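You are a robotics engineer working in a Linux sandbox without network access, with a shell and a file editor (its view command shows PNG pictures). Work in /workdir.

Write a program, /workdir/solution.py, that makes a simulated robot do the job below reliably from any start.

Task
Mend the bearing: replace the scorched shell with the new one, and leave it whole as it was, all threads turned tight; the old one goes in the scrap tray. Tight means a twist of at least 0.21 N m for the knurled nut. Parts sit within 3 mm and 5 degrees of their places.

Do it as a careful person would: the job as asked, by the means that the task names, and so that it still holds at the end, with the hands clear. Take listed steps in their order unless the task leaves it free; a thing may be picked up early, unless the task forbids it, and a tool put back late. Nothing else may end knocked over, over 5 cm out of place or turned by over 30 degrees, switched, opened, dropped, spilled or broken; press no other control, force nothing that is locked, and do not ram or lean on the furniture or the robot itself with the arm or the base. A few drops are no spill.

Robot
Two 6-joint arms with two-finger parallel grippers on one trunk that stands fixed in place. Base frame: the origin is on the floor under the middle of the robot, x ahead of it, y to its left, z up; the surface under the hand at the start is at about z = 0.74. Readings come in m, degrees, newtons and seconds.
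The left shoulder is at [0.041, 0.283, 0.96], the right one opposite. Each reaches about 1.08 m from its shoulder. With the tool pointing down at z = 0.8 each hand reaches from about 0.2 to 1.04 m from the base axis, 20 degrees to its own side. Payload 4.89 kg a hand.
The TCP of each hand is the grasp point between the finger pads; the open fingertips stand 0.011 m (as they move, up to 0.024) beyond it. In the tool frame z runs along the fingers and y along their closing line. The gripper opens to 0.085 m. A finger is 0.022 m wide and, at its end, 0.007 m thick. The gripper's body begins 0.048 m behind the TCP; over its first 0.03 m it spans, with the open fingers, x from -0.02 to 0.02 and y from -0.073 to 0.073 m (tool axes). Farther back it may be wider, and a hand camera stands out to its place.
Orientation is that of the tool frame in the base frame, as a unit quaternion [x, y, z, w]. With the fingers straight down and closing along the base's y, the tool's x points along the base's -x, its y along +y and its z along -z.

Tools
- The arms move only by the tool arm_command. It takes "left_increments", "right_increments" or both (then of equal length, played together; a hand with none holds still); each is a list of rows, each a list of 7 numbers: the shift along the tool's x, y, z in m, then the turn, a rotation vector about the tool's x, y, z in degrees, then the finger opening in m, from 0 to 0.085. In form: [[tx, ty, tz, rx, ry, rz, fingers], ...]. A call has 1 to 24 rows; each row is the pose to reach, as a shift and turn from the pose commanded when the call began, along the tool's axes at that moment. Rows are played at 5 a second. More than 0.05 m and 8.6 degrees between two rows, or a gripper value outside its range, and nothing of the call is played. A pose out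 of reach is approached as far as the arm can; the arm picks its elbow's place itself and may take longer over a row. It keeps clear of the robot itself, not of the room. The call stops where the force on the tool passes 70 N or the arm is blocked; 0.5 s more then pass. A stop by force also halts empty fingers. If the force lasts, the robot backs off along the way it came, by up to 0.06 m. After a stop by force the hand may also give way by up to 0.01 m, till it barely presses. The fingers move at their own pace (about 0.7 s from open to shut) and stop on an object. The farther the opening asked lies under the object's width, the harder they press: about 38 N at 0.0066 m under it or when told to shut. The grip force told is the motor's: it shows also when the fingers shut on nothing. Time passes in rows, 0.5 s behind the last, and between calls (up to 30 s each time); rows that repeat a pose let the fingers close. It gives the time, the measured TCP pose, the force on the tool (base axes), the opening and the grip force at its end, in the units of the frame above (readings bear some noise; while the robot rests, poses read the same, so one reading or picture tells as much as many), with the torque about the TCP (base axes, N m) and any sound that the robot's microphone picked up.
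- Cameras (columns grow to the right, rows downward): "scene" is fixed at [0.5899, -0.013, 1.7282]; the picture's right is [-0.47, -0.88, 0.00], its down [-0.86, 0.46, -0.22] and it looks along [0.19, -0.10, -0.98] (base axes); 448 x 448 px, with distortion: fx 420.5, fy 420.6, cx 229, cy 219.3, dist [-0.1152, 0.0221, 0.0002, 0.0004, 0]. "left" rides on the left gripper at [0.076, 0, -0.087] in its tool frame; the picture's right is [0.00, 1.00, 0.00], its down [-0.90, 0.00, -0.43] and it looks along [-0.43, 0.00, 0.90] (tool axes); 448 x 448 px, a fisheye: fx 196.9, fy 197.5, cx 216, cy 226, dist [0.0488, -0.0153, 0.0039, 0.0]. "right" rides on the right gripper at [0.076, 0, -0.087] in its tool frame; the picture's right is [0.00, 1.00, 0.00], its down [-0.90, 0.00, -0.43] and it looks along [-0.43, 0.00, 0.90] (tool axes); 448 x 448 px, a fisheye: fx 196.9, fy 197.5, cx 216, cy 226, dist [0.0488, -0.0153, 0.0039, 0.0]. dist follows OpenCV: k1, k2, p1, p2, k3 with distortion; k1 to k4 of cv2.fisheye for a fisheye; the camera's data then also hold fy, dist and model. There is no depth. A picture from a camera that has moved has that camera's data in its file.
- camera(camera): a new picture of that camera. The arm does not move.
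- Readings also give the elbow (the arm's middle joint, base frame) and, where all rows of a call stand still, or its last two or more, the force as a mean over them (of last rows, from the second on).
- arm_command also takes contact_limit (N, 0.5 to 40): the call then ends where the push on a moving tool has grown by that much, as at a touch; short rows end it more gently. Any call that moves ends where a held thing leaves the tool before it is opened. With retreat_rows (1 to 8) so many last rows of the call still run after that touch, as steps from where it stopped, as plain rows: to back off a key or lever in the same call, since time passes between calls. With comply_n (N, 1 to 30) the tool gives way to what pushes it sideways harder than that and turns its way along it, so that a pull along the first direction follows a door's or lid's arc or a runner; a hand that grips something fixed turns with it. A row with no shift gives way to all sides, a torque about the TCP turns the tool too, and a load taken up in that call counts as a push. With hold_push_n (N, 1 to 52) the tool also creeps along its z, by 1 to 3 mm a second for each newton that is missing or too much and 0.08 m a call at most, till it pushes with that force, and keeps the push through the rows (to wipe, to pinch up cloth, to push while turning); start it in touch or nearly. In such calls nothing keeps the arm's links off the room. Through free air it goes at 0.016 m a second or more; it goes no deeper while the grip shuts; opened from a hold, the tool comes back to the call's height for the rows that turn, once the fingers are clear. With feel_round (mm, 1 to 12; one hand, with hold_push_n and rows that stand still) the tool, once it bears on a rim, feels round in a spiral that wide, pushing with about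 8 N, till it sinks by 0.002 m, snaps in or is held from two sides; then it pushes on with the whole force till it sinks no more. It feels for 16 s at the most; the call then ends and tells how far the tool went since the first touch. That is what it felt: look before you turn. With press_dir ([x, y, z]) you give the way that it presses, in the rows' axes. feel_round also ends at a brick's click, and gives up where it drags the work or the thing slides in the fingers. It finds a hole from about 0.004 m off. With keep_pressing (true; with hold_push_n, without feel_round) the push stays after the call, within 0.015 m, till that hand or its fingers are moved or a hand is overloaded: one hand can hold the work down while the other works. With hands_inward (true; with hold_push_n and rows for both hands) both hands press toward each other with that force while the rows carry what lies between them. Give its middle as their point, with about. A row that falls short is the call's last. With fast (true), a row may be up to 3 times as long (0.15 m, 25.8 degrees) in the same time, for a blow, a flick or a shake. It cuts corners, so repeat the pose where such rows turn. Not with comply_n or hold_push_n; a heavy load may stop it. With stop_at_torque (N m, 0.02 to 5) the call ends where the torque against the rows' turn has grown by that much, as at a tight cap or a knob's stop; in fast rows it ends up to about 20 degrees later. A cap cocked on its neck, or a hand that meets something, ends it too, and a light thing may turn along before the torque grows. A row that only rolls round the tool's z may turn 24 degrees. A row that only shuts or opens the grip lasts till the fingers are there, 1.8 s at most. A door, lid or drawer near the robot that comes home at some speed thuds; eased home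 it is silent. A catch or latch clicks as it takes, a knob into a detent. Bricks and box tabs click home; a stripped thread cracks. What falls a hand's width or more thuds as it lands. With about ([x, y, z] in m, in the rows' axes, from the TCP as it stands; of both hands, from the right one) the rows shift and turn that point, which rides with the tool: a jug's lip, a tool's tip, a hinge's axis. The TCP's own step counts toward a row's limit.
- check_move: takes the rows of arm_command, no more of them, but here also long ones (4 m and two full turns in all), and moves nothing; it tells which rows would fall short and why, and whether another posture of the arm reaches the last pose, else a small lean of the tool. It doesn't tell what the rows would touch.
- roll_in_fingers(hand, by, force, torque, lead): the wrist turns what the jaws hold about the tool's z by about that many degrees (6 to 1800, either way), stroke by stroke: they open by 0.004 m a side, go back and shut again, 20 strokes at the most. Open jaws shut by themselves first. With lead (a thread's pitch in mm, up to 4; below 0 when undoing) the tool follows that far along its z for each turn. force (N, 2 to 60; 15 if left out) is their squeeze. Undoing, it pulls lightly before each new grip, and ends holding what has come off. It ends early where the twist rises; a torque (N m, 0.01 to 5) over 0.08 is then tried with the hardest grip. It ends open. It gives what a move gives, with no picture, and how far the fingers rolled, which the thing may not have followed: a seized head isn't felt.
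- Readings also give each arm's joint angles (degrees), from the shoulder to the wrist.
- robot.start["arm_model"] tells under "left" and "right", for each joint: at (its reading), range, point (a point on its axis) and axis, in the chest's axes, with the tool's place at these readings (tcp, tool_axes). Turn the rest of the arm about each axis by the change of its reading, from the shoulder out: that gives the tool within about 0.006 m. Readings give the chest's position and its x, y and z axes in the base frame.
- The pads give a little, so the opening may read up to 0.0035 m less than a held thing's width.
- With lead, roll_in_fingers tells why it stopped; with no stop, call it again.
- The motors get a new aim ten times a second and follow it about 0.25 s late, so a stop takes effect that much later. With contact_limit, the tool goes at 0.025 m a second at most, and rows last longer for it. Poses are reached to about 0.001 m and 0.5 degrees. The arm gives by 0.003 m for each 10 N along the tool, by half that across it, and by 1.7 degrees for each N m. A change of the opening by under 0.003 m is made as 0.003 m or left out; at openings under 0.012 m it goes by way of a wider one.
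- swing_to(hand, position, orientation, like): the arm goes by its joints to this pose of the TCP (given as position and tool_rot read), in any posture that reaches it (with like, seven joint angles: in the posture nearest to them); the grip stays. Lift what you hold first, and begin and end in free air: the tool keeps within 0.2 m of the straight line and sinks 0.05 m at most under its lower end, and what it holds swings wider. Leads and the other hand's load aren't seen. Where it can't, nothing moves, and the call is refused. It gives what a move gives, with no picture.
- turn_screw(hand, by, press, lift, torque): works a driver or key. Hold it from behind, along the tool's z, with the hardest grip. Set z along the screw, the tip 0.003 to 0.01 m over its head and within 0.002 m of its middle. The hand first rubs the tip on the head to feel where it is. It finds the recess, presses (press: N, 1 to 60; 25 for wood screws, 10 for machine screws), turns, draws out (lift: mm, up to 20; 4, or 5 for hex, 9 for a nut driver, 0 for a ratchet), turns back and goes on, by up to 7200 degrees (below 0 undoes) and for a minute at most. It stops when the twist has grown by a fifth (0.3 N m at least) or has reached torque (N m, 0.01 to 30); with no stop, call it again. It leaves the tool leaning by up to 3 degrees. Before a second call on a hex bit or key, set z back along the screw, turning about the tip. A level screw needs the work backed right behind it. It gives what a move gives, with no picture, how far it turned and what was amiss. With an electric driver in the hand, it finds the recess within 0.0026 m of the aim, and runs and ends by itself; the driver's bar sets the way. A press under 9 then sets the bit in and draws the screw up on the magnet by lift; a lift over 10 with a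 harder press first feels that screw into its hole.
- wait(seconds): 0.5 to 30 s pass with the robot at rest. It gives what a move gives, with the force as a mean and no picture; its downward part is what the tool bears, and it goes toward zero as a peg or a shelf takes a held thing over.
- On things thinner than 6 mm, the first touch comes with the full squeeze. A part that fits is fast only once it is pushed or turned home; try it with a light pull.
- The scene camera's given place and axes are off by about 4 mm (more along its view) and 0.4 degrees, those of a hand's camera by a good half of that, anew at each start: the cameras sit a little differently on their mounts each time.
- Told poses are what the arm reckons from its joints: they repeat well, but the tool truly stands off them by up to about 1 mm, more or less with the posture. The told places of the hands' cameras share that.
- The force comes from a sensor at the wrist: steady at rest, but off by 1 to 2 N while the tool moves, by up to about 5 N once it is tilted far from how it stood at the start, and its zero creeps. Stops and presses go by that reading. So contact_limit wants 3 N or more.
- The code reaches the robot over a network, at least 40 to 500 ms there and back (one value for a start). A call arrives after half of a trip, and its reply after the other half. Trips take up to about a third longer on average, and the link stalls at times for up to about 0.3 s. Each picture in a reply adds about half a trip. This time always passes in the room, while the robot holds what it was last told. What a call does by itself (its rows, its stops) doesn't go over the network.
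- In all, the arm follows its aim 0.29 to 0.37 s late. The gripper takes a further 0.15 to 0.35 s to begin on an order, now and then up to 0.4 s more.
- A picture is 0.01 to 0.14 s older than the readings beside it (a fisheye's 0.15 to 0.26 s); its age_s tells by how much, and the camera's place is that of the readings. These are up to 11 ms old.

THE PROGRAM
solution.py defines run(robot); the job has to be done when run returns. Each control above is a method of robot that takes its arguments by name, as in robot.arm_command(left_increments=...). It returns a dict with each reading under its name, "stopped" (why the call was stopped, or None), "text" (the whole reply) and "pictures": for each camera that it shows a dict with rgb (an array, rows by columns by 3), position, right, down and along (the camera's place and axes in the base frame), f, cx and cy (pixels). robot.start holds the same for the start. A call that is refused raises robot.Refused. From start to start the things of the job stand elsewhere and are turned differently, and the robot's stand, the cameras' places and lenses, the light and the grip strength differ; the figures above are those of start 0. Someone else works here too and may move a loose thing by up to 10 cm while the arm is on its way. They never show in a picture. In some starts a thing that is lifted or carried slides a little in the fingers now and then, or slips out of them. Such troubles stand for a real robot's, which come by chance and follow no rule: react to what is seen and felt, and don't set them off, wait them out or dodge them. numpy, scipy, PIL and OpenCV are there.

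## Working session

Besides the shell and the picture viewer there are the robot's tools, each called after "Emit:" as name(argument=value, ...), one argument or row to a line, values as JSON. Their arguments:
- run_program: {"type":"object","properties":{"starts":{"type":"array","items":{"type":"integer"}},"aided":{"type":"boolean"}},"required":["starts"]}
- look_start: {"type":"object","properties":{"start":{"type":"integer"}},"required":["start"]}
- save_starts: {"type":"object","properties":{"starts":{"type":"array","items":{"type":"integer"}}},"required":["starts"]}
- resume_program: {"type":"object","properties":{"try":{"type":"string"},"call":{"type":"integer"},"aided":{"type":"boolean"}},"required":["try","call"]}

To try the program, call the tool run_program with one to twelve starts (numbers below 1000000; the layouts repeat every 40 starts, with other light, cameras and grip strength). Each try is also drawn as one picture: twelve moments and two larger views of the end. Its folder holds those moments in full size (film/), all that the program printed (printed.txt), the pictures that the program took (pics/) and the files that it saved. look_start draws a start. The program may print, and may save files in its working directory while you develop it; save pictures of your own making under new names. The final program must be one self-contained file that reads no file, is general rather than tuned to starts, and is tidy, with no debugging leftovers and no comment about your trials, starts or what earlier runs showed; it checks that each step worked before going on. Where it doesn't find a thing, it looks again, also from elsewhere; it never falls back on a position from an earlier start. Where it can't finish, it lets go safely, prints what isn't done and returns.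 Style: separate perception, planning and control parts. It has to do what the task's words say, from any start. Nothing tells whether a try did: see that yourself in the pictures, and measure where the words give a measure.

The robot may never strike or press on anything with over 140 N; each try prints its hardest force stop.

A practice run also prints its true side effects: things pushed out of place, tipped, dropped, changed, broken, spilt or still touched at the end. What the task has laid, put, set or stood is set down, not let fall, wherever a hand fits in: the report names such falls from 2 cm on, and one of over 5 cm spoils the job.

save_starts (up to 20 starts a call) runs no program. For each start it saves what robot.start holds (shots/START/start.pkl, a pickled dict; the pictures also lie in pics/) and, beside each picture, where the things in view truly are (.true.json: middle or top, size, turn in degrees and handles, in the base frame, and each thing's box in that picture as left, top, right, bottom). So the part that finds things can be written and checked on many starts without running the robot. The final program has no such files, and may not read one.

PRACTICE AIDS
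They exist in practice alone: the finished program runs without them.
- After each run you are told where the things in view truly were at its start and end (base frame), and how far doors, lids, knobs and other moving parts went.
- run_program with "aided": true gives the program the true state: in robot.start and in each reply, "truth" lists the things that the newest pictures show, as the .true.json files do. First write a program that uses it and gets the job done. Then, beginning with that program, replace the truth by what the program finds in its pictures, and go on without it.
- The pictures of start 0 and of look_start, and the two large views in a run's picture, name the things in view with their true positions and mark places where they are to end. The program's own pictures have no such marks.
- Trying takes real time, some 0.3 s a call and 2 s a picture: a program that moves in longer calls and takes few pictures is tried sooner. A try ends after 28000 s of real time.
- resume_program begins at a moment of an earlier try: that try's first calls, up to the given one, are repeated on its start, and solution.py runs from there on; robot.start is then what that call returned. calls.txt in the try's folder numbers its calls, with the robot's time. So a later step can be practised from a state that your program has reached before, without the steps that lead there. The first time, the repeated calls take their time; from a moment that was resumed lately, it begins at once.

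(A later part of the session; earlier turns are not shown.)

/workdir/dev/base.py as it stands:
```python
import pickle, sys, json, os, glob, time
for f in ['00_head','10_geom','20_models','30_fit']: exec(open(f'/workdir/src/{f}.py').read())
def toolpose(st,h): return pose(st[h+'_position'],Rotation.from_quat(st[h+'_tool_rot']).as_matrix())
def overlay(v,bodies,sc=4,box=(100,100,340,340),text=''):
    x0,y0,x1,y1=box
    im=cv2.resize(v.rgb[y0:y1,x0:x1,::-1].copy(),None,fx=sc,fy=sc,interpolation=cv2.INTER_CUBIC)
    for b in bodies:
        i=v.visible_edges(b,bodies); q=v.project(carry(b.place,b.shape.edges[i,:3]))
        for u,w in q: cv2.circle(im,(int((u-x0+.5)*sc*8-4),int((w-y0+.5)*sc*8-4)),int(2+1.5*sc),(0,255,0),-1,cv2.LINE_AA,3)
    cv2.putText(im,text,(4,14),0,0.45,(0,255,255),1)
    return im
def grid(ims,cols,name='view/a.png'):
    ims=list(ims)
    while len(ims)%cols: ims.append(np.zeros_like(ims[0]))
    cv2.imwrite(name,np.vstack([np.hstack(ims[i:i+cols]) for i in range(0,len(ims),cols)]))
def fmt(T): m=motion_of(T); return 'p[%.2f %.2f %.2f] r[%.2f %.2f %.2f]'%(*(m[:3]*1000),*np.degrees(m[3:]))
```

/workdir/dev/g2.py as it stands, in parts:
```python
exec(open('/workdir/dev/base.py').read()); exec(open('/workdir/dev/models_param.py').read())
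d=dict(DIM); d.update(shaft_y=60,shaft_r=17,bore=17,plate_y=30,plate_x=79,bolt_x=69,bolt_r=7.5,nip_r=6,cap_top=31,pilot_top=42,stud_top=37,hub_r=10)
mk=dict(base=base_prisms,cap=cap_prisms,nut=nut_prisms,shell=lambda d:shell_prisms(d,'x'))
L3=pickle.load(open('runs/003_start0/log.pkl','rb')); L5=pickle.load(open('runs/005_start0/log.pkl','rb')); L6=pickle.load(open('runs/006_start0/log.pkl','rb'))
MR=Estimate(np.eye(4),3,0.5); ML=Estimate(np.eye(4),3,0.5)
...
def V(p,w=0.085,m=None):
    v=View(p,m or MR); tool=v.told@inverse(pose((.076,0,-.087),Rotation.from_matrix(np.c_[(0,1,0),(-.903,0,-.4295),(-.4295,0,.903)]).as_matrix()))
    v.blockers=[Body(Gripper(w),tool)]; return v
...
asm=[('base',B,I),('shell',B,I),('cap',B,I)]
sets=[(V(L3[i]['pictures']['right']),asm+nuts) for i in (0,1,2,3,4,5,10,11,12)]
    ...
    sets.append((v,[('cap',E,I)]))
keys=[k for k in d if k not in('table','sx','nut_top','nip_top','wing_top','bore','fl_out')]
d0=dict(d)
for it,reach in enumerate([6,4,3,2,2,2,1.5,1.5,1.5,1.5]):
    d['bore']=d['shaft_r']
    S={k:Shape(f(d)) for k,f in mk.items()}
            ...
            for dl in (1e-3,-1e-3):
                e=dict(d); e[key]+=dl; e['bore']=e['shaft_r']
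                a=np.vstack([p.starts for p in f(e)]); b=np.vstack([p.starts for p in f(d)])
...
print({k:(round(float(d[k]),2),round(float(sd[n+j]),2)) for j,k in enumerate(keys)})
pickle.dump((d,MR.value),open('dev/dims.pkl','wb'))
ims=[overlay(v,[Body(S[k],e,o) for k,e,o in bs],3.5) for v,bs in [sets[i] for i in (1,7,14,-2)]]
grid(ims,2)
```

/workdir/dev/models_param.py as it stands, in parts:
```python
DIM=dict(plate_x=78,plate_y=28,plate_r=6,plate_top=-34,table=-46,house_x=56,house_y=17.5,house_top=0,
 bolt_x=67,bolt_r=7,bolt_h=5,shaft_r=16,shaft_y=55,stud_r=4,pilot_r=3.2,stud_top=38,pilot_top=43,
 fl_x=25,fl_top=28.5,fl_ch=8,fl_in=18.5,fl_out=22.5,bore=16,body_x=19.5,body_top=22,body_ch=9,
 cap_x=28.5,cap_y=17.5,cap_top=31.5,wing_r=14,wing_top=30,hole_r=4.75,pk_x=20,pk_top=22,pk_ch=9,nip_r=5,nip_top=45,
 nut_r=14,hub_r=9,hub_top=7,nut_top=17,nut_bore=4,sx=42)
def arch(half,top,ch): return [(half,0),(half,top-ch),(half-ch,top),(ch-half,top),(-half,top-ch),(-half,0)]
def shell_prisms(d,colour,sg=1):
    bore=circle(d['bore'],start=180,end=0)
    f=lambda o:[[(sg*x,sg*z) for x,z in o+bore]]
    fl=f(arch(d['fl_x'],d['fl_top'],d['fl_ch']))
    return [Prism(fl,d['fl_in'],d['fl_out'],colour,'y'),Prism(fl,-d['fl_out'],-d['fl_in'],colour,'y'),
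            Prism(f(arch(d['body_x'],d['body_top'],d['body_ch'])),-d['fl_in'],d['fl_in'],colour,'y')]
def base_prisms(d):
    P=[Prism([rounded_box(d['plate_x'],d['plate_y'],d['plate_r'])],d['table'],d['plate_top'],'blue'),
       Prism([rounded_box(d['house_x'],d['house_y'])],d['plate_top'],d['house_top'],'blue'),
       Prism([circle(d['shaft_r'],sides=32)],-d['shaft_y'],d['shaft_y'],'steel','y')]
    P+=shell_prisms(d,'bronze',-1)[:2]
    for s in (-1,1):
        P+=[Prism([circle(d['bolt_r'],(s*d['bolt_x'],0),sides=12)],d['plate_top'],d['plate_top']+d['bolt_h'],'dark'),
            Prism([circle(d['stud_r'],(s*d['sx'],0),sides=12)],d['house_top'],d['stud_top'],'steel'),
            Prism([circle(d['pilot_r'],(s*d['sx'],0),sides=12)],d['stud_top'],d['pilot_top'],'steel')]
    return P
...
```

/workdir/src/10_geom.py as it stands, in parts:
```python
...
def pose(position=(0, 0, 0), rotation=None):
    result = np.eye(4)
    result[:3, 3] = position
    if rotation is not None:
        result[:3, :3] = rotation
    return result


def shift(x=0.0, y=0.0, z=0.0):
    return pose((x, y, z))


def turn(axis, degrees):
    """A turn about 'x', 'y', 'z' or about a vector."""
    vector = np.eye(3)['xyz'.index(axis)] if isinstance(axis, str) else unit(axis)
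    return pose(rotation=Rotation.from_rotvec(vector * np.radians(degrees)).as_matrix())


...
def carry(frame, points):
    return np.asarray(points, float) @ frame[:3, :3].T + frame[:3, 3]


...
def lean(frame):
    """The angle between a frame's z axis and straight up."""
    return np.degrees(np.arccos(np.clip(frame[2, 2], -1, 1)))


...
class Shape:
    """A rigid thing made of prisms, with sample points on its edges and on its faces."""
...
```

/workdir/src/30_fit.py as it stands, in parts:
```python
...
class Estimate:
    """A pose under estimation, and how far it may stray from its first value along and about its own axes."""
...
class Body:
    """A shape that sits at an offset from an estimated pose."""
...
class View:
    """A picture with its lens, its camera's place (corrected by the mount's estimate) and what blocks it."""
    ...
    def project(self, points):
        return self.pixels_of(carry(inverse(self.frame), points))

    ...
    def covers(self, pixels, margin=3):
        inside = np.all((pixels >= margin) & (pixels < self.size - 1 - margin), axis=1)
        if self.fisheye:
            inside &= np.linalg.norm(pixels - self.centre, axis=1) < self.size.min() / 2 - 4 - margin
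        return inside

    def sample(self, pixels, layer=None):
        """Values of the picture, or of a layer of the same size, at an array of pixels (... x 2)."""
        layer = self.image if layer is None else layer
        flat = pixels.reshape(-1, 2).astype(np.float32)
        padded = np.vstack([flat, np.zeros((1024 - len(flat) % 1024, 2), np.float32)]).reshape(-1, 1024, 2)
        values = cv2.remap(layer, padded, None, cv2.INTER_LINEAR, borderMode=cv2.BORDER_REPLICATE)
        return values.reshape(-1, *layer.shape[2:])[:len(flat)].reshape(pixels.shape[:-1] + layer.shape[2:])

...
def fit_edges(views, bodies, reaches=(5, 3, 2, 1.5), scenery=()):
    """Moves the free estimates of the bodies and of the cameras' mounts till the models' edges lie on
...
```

```bash
cd /workdir; cat runs/007_start0/printed.txt | sed -e "s/'stops so far.*//" -e "s/stopped in row.*/STOP/" -e 's/array//g' | cut -c1-200 | head -34;  ls runs/007_start0/pics/*png | xargs -n1 basename | tr '\n' ' '; cat > dev/g3.py <<'E'
exec(open('/workdir/dev/base.py').read())
L=pickle.load(open('runs/007_start0/log.pkl','rb'))
print([(i,l['tag']) for i,l in enumerate(L)])
grid([overlay(View(L[i]['pic']),[],2.2,(100,110,340,330),L[i]['tag']) for i in (1,3,7,8,11,13)],3)
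E
python3 dev/g3.py
```

```text
wait 182.7 [0.8108, -0.0104, 0.8799] [0.708, -0.706, -0.003, -0.001] F [-0.2, -0.2, 0.4] M [0.04, -0.02, 0.01] w 0.0607 0.1 None {}
go 186.4 [0.7997, -0.0302, 0.9003] [-0.001, 1.0, -0.002, 0.002] F [0.0, 0.0, 0.4] M [0.0, 0.03, -0.01] w 0.0607 0.0 None {}
wait 187.6 [0.7997, -0.0302, 0.9002] [-0.001, 1.0, -0.002, 0.002] F [-0.2, 0.1, 0.6] M [-0.01, 0.01, 0.0] w 0.0607 0.0 None {}
step [  8.2 -13.8 -27.5] (([-0.1,  0. , -0.2]), ([-0.23, -0.23,  0.11])) (([-0.2,  0.2,  0.1]), ([-0.23, -0.23,  0.11]))
step [-37.2  32.6  52.3] (([ 0.2,  0.5, -0.1]), ([-0.34, -0.34,  0.11])) (([0. , 0.7, 0. ]), ([-0.23, -0.23,  0.11]))
step [ 35.4  -5.  -22.1] (([0.3, 0.5, 0.1]), ([-0.23, -0.23,  0.11])) (([0.2, 0.7, 0.1]), ([-0.23, -0.23,  0.11]))
step [  2.3  -7.5 -12.6] (([-0.5,  0.6,  0.6]), ([-0.23, -0.23,  0.11])) (([0.1, 0.6, 0. ]), ([-0.23, -0.23,  0.11]))
step [ -1.6 -15.6  14.5] (([0.4, 0.9, 0.4]), ([-0.23, -0.23,  0.11])) (([0.4, 0.9, 0.2]), ([-0.23, -0.23,  0.11]))
step [-1.9  2.2  0.2] (([0.1, 0.9, 0.1]), ([-0.23, -0.23,  0.11])) (([ 0.1,  0.8, -0. ]), ([-0.23, -0.23,  0.11]))
step [-1.2 -0.5 -2.8] (([0.2, 1.1, 0.1]), ([-0.23, -0.23,  0.11])) (([0.2, 1.1, 0.1]), ([-0.23, -0.23,  0.11]))
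step [-0.8  0.3  0.3] (([ 0.9,  0.8, -0.2]), ([-0.23, -0.23,  0.11])) (([ 0.9,  0.8, -0.2]), ([-0.23, -0.23,  0.11]))
step [ 0.2 -0.2  1. ] (([ 0.4,  0.8, -0.2]), ([-0.23, -0.23,  0.11])) (([ 0.3,  0.8, -0.3]), ([-0.23, -0.23,  0.11]))
step [0.5 0.2 0.2] (([-0.2,  0.6, -0.5]), ([-0.23, -0.23,  0.11])) (([-0.2,  0.6, -0.5]), ([-0.23, -0.23,  0.11]))
step [ 0.2 -0.1 -0.4] (([-0.3,  0.7, -0.1]), ([-0.23, -0.23,  0.11])) (([-0.3,  0.7,  0. ]), ([-0.23, -0.23,  0.11]))
step [ 0.2  0.  -0.2] (([-0.6,  0.7,  0.2]), ([-0.23, -0.23,  0.11])) (([-0.6,  0.7,  0.1]), ([-0.23, -0.23,  0.11]))
step [-5.2 30.8 23.1] (([ 0. ,  0.6, -0. ]), ([-0.34, -0.23,  0.11])) (([-0.1,  0.8,  0.1]), ([-0.23, -0.23,  0.11]))
step [-0.1  0.1 -0.2] (([0.1, 0.8, 0.2]), ([-0.23, -0.23,  0.11])) (([0.1, 0.8, 0.2]), ([-0.23, -0.23,  0.11]))
step [ 0.1 -0.2 -0.1] (([0.1, 0.9, 0.3]), ([-0.23, -0.23,  0.11])) (([-0. ,  0.9,  0.3]), ([-0.23, -0.23,  0.11]))
go 225.8 [0.8116, -0.0105, 0.8754] [-0.707, 0.708, 0.0, -0.001] F [-0.5, 0.0, 0.5] M [0.01, -0.04, 0.02] w 0.0297 0.1 None {}
go 228.6 [0.8108, -0.0114, 0.8414] [-0.706, 0.708, 0.001, -0.001] F [-0.3, 0.1, 0.6] M [0.0, -0.02, 0.01] w 0.0297 0.0 None {}
grip 230.8 [0.8106, -0.0113, 0.8415] [-0.706, 0.708, 0.001, -0.001] F [-0.9, 0.1, 0.9] M [0.0, 0.04, 0.05] w 0.0129 37.7 None {}
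   T {'name': 'bearing cap', 'centre': [0.81, -0.01, 0.808], 'size': [0.112, 0.035, 0.045], 'yaw': -90.0, 'tilt': 0, 'foot_top_z': [0.786, 0.831]}
go 233.2 [0.8108, -0.0107, 0.8965] [-0.706, 0.708, 0.001, -0.001] F [-0.2, 0.0, -5.3] M [0.01, 0.0, -0.01] w 0.0129 38.1 None {}
   T {'name': 'bearing cap', 'centre': [0.811, -0.009, 0.863], 'size': [0.112, 0.035, 0.045], 'yaw': -90.0, 'tilt': 0, 'foot_top_z': [0.841, 0.886]}
   T {'name': 'scorched shell', 'centre': [0.81, -0.01, 0.8], 'size': [0.05, 0.045, 0.029], 'yaw': -90.0, 'tilt': 0, 'foot_top_z': [0.786, 0.815]}
go 237.0 [0.7002, -0.2201, 0.897] [-0.002, 1.0, 0.0, 0.0] F [-0.1, 0.1, -5.2] M [0.01, 0.02, 0.01] w 0.0129 38.3 None {}
   T {'name': 'bearing cap', 'centre': [0.701, -0.22, 0.864], 'size': [0.112, 0.035, 0.045], 'yaw': -180.0, 'tilt': 0, 'foot_top_z': [0.841, 0.887]}
go 238.9 [0.7006, -0.2198, 0.8051] [0.002, 1.0, 0.0, 0.001] F [0.0, 0.3, -4.6] M [-0.03, 0.04, 0.02] w 0.0129 37.7 None {}
go 241.2 [0.7003, -0.2199, 0.7956] [0.002, 1.0, 0.0, 0.001] F [-0.8, -0.1, -3.3] M [0.03, -0.01, 0.03] w 0.0129 37.4 STOP
grip 242.8 [0.7005, -0.2199, 0.7958] [0.002, 1.0, 0.0, 0.0] F [0.2, -0.2, 0.7] M [0.03, 0.05, 0.01] w 0.03 0.0 None {}
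go 244.4 [0.7001, -0.2198, 0.896] [0.002, 1.0, 0.0, 0.001] F [-0.4, 0.2, 0.3] M [-0.02, -0.02, 0.0] w 0.03 0.0 None {}
   T {'name': 'bearing cap', 'centre': [0.702, -0.22, 0.762], 'size': [0.112, 0.035, 0.045], 'yaw': 180.0, 'tilt': 0, 'foot_top_z': [0.74, 0.785]}
go 248.2 [0.8097, -0.0107, 0.8753] [0.71, -0.705, -0.002, 0.0] F [-0.2, 0.1, 0.4] M [-0.02, -0.02, 0.01] w 0.0581 0.1 None {}
go 252.1 [0.8124, -0.0108, 0.8274] [0.709, -0.705, -0.003, -0.001] F [-0.3, 0.1, 0.8] M [-0.04, -0.04, 0.01] w 0.0581 0.0 None {}
103_right.png 143_right.png 145_right.png 147_right.png 149_right.png 155_right.png 157_right.png 160_right.png 162_right.png 164_right.png 166_right.png 172_right.png 175_right.png 177_right.png 181_right.png [(0, 'at cap'), (1, 'cap gripped'), (2, 'cap up'), (3, 'cap over'), (4, 'cap table'), (5, 'old'), (6, 'at old'), (7, 'old gripped'), (8, 'old up'), (9, 'old over'), (10, 'old table'), (11, 'bare'), (12, 'bare'), (13, 'bare side')]
```

View /workdir/view/a.png

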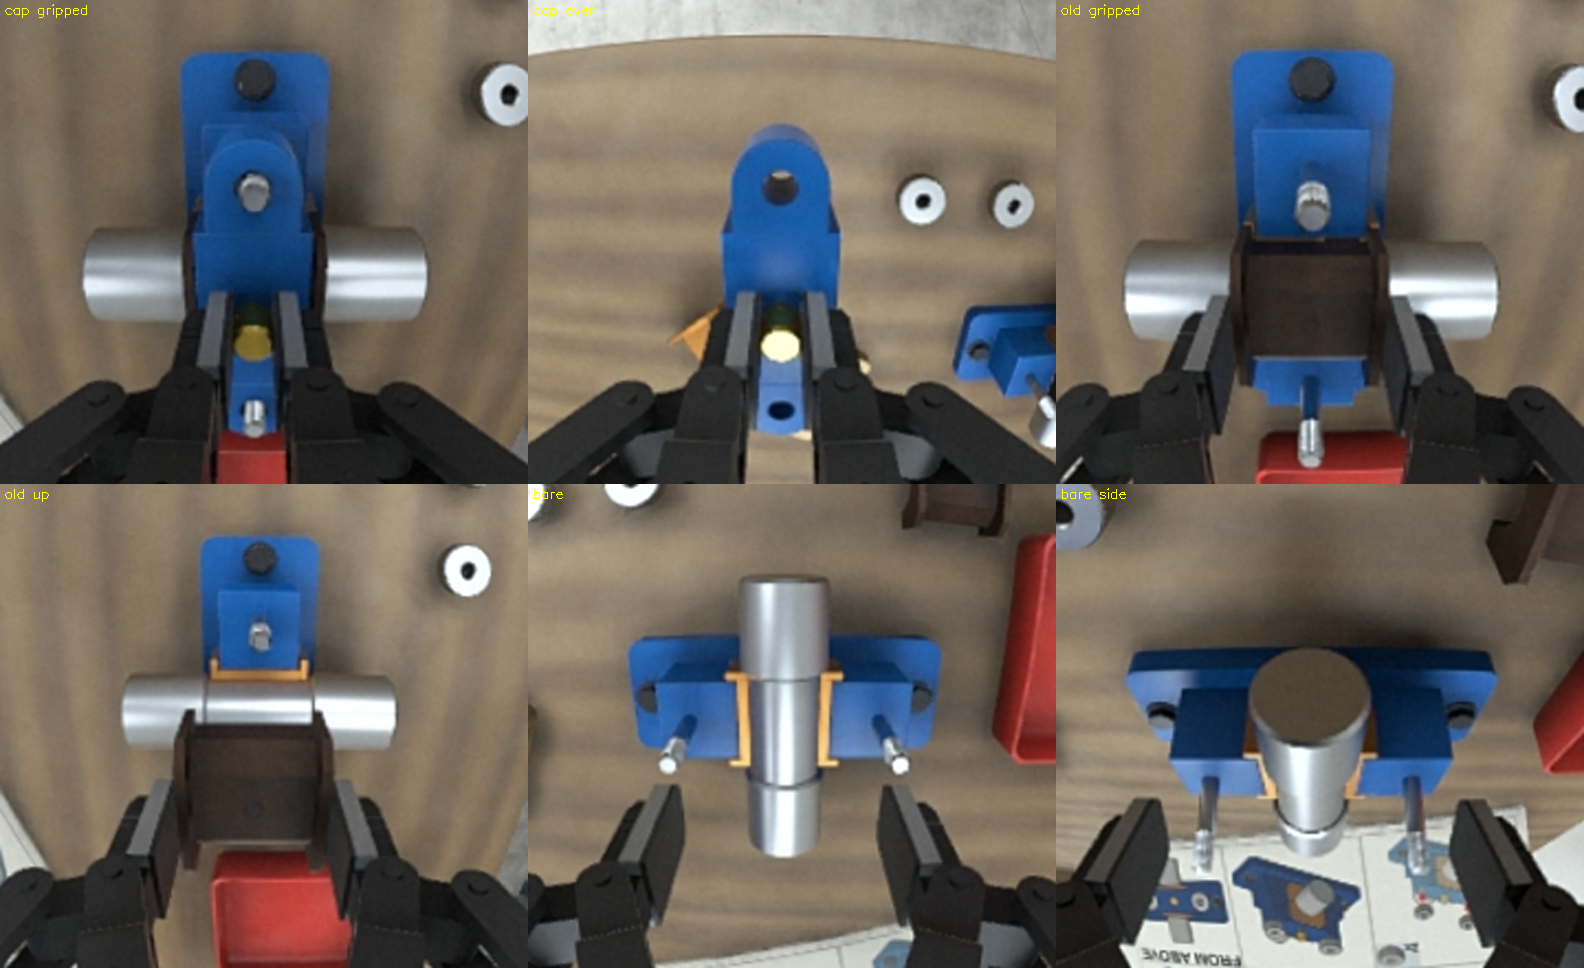

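```bash
cd /workdir; cat > dev/col.py <<'E'
exec(open('/workdir/dev/base.py').read())
def truth(s):
    T={}
    for cam in ['scene','left','right']:
        for t in json.load(open(f'shots/{s}/pics/000_{cam}.true.json'))['things']:
            if 'centre' in t: T[t['name']]=t
    return T
if __name__=='__main__':
  import collections
  A=collections.defaultdict(list)
  for s in range(40):
    d=pickle.load(open(f'shots/{s}/start.pkl','rb')); T=truth(s)
    for cam in ['scene','right','left']:
        v=View(d['pictures'][cam]); B=pose(T['bearing cap']['centre'])@turn('z',T['bearing cap']['yaw'])
        def col(P):
            q=v.project(P); q=q[v.covers(q)]
            return np.median(v.sample(q),0) if len(q)>len(P)/2 else None
        g=np.array([(a,b,0) for a in np.linspace(-1,1,7) for b in np.linspace(-1,1,7)])
        tab=col(carry(B,g*[0.25,0.03,0]+[0.06,-0.12,-0.068]))
        if tab is None or tab.mean()<50: continue
        C={'table':tab,'shell':col(g*0.01+T['new shell']['centre']+[0,0,0.008]),'blue':col(carry(B,g*[0.025,0.015,0]+[0,0,0.008]))}
        if 'parts board' in T: C['board']=col(g*0.03+T['parts board']['centre']+[0,0,0.007])
        if 'scrap tray' in T: C['tray']=col(g*0.04+T['scrap tray']['centre']+[0,0,-0.012])
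        if s not in(2,28) and cam=='scene':
            C['floor']=col(carry(B,g*[0.1,0.02,0]+[0.0,-0.26,-0.068])); C['cloth']=col(carry(B,g*[0.01,0.01,0]+[0.46,-0.06,-0.06]))
            C['leaf']=col(carry(B,g*[0.1,0.02,0]+[0.0,0.28,0.0]))
        for k,c in C.items():
            if c is None or c.max()<50: continue
            l=np.log(c+8); t=np.log(tab+8); r=l-t if k!='table' else l
            A[k,cam=='scene'].append([r[0]-r[1],r[1]-r[2],r[1]])
  for k in sorted(A): print(k,len(A[k]),np.round(np.percentile(A[k],[0,10,50,90,100],axis=0).T,2).tolist())
E
python3 dev/col.py
sed -i -e 's/^ nut_r=14,/ jr=15,sh_in=23.2,nut_r=14,/' -e "s/Prism(\[circle(d\['shaft_r'\],sides=32)\],-d\['shaft_y'\],d\['shaft_y'\],'steel','y')\]/Prism([circle(d['shaft_r'],sides=32)],-d['shaft_y'],-d['sh_in'],'steel','y'),Prism([circle(d['shaft_r'],sides=32)],d['sh_in'],d['shaft_y'],'steel','y'),Prism([circle(d['jr'],sides=32)],-d['sh_in'],d['sh_in'],'steel','y')]/" dev/models_param.py
python3 - <<'E'
s=open('/workdir/dev/g2.py').read()
s=s.replace("d=dict(DIM); d.update(","d=dict(DIM); d.update(pickle.load(open('dev/dims.pkl','rb'))[0]); d['bore']=15.3; dict(")
s=s.replace("d['bore']=d['shaft_r']","pass").replace("; e['bore']=e['shaft_r']","").replace(",'bore','fl_out')",")")
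s=s.replace("keys=[k for","""L7=pickle.load(open('runs/007_start0/log.pkl','rb'))
for i in (11,12,13): sets.append((V(L7[i]['pic'],L7[i]['st']['right_width']),asm[:1]))
OS=Estimate(pose((0.702,0.0695,0.74)),[3,3,.3],[.3,.3,3])
for i in (10,11,13): sets.append((V(L7[i]['pic'],L7[i]['st']['right_width']),[('shell',OS,I)]))
best=None
SS=Shape(shell_prisms(d,'x')); vs=[V(L3[i]['pictures']['right'],m=Estimate(pickle.load(open('dev/dims.pkl','rb'))[1])) for i in (6,7,8,9)]
for a in range(0,360,45):
    E=Estimate(pose((0.798,-0.2625,0.764))@turn((np.cos(np.radians(a)),np.sin(np.radians(a)),0),20)@turn('z',131)@shift(z=-0.0145),10,20)
    sc=fit_edges(vs,[Body(SS,E)],(8,6,4,3,2,1.5)); print(a,sc,lean(E.value))
    if best is None or sc>best[0]: best=sc,E
NS=Estimate(best[1].value,3,3)
for i in (5,6,7,8,9): sets.append((V(L3[i]['pictures']['right']),[('shell',NS,I)]))
keys=[k for""")
s=s.replace("[6,4,3,2,2,2,1.5,1.5,1.5,1.5]","[6,4,3,3,2,2,2,1.5,1.5,1.5,1.5]").replace("pickle.dump((d,MR.value),open('dev/dims.pkl','wb'))","pickle.dump((d,MR.value),open('dev/dims2.pkl','wb'))")
s=s.replace("3.5) for v,bs in [sets[i] for i in (1,7,14,-2)]]","4,(130,140,310,320)) for v,bs in [sets[i] for i in (-11,-9,-3,-2)]]")
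open('/workdir/dev/g4.py','w').write(s)
E
python3 dev/g4.py
```

```text
('blue', False) 63 [[-0.94, -0.81, -0.64, -0.26, -0.08], [-0.67, -0.63, -0.51, -0.2, -0.12], [-0.97, -0.67, -0.25, -0.17, -0.03]]
('blue', True) 40 [[-0.93, -0.82, -0.7, -0.53, -0.44], [-0.67, -0.65, -0.62, -0.53, -0.5], [-0.3, -0.25, -0.2, -0.06, 0.07]]
('board', False) 72 [[-0.21, -0.07, -0.02, -0.01, 0.14], [-0.23, 0.05, 0.09, 0.11, 0.18], [-0.08, 0.42, 0.48, 0.53, 0.55]]
('board', True) 36 [[-0.05, -0.03, -0.01, -0.0, 0.01], [0.07, 0.08, 0.11, 0.13, 0.14], [0.39, 0.42, 0.46, 0.51, 0.55]]
('cloth', True) 21 [[-0.4, -0.39, -0.31, -0.11, -0.08], [-0.54, -0.52, -0.46, -0.17, -0.13], [-0.57, -0.54, -0.14, 0.03, 0.1]]
('floor', True) 38 [[-0.14, -0.13, -0.13, -0.11, -0.11], [-0.19, -0.18, -0.15, -0.14, -0.12], [0.04, 0.21, 0.33, 0.39, 0.58]]
('leaf', True) 38 [[-0.27, -0.17, -0.14, -0.1, -0.05], [-0.26, -0.23, -0.15, -0.12, -0.1], [-0.02, 0.06, 0.41, 0.49, 0.61]]
('shell', False) 79 [[-0.17, 0.01, 0.17, 0.22, 0.29], [-0.45, 0.18, 0.35, 0.41, 0.51], [-0.41, -0.16, 0.13, 0.41, 0.69]]
('shell', True) 40 [[0.08, 0.13, 0.18, 0.22, 0.22], [0.14, 0.32, 0.43, 0.45, 0.47], [-0.19, 0.0, 0.24, 0.39, 0.54]]
('table', False) 80 [[0.11, 0.14, 0.18, 0.24, 0.3], [0.13, 0.18, 0.22, 0.29, 0.32], [4.61, 4.67, 4.79, 4.95, 5.12]]
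('table', True) 40 [[0.12, 0.15, 0.18, 0.22, 0.27], [0.14, 0.19, 0.22, 0.26, 0.29], [4.56, 4.64, 4.76, 4.89, 4.98]]
('tray', False) 74 [[0.45, 0.54, 0.71, 0.84, 0.86], [-0.18, -0.16, -0.11, -0.08, -0.06], [-0.65, -0.55, -0.4, -0.2, -0.12]]
('tray', True) 37 [[0.6, 0.62, 0.66, 0.71, 0.75], [-0.16, -0.14, -0.13, -0.11, -0.09], [-0.47, -0.43, -0.34, -0.28, -0.24]]
0 0.7991509628195179 20.487418798475343
45 0.8001501644196697 20.23802763016845
90 0.4827767485640181 11.884878598842953
135 0.36639701750227843 9.855126614864544
180 0.4117208338499618 6.870770165024957
225 0.7991478047756059 20.13380919571072
270 0.8004224566341336 20.4887097075367
315 0.7996557804440868 20.48691732814159
0 0.5652503726906334 p[0.48 0.17 -1.35] r[-0.14 0.03 -0.16] p[810.62 -10.35 786.02] r[0.03 -0.22 -89.93]
1 0.6989960264546142 p[0.83 0.57 -1.80] r[-0.16 -0.04 -0.23] p[811.08 -10.48 786.03] r[-0.02 -0.14 -89.91]
2 0.72451525960194 p[0.92 0.84 -1.92] r[-0.12 -0.06 -0.23] p[811.24 -10.55 786.03] r[-0.05 -0.04 -89.92]
3 0.7355240900532293 p[0.92 0.93 -1.95] r[-0.11 -0.07 -0.22] p[811.30 -10.57 786.03] r[-0.06 0.01 -89.93]
4 0.7440444238152936 p[0.95 0.92 -1.97] r[-0.11 -0.07 -0.22] p[811.33 -10.58 786.02] r[-0.06 0.02 -89.93]
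5 0.7463491994244006 p[0.95 0.94 -1.97] r[-0.11 -0.08 -0.22] p[811.34 -10.58 786.02] r[-0.06 0.02 -89.94]
6 0.7465244957790098 p[0.96 0.95 -1.98] r[-0.11 -0.08 -0.22] p[811.34 -10.58 786.02] r[-0.06 0.02 -89.94]
7 0.7474499577521464 p[0.97 0.94 -1.98] r[-0.11 -0.08 -0.22] p[811.34 -10.58 786.02] r[-0.06 0.02 -89.93]
8 0.7474388264003868 p[0.98 0.94 -1.98] r[-0.11 -0.09 -0.22] p[811.34 -10.58 786.02] r[-0.06 0.01 -89.94]
9 0.747292284621016 p[0.99 0.93 -1.98] r[-0.11 -0.09 -0.22] p[811.35 -10.58 786.02] r[-0.06 0.01 -89.94]
10 0.747536888873566 p[0.99 0.93 -1.99] r[-0.11 -0.09 -0.22] p[811.35 -10.58 786.02] r[-0.06 0.01 -89.94]
{'plate_x': (80.08, 0.04), 'plate_y': (29.96, 0.03), 'plate_r': (8.53, 0.12), 'plate_top': (-34.0, 0.04), 'house_x': (55.68, 0.03), 'house_y': (17.88, 0.03), 'house_top': (-0.01, 0.05), 'bolt_x': (68.73, 0.06), 'bolt_r': (8.44, 0.04), 'bolt_h': (4.0, 0.11), 'shaft_r': (18.0, 0.02), 'shaft_y': (60.65, 0.03), 'stud_r': (3.65, 0.03), 'pilot_r': (2.93, 0.04), 'stud_top': (38.14, 0.11), 'pilot_top': (40.28, 0.09), 'fl_x': (24.79, 0.03), 'fl_top': (28.54, 0.05), 'fl_ch': (6.77, 0.06), 'fl_in': (18.86, 0.02), 'fl_out': (22.26, 0.02), 'bore': (15.22, 0.1), 'body_x': (20.03, 0.03), 'body_top': (20.83, 0.07), 'body_ch': (7.94, 0.05), 'cap_x': (28.78, 0.04), 'cap_y': (17.37, 0.03), 'cap_top': (29.74, 0.06), 'wing_r': (13.81, 0.03), 'hole_r': (4.79, 0.08), 'pk_x': (20.62, 0.08), 'pk_top': (21.59, 0.1), 'pk_ch': (8.47, 0.12), 'nip_r': (5.76, 0.04), 'jr': (15.18, 0.08), 'sh_in': (24.47, 0.03), 'nut_r': (13.73, 0.03), 'hub_r': (8.71, 0.27), 'hub_top': (5.02, 0.12), 'nut_bore': (4.69, 0.06)}
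```

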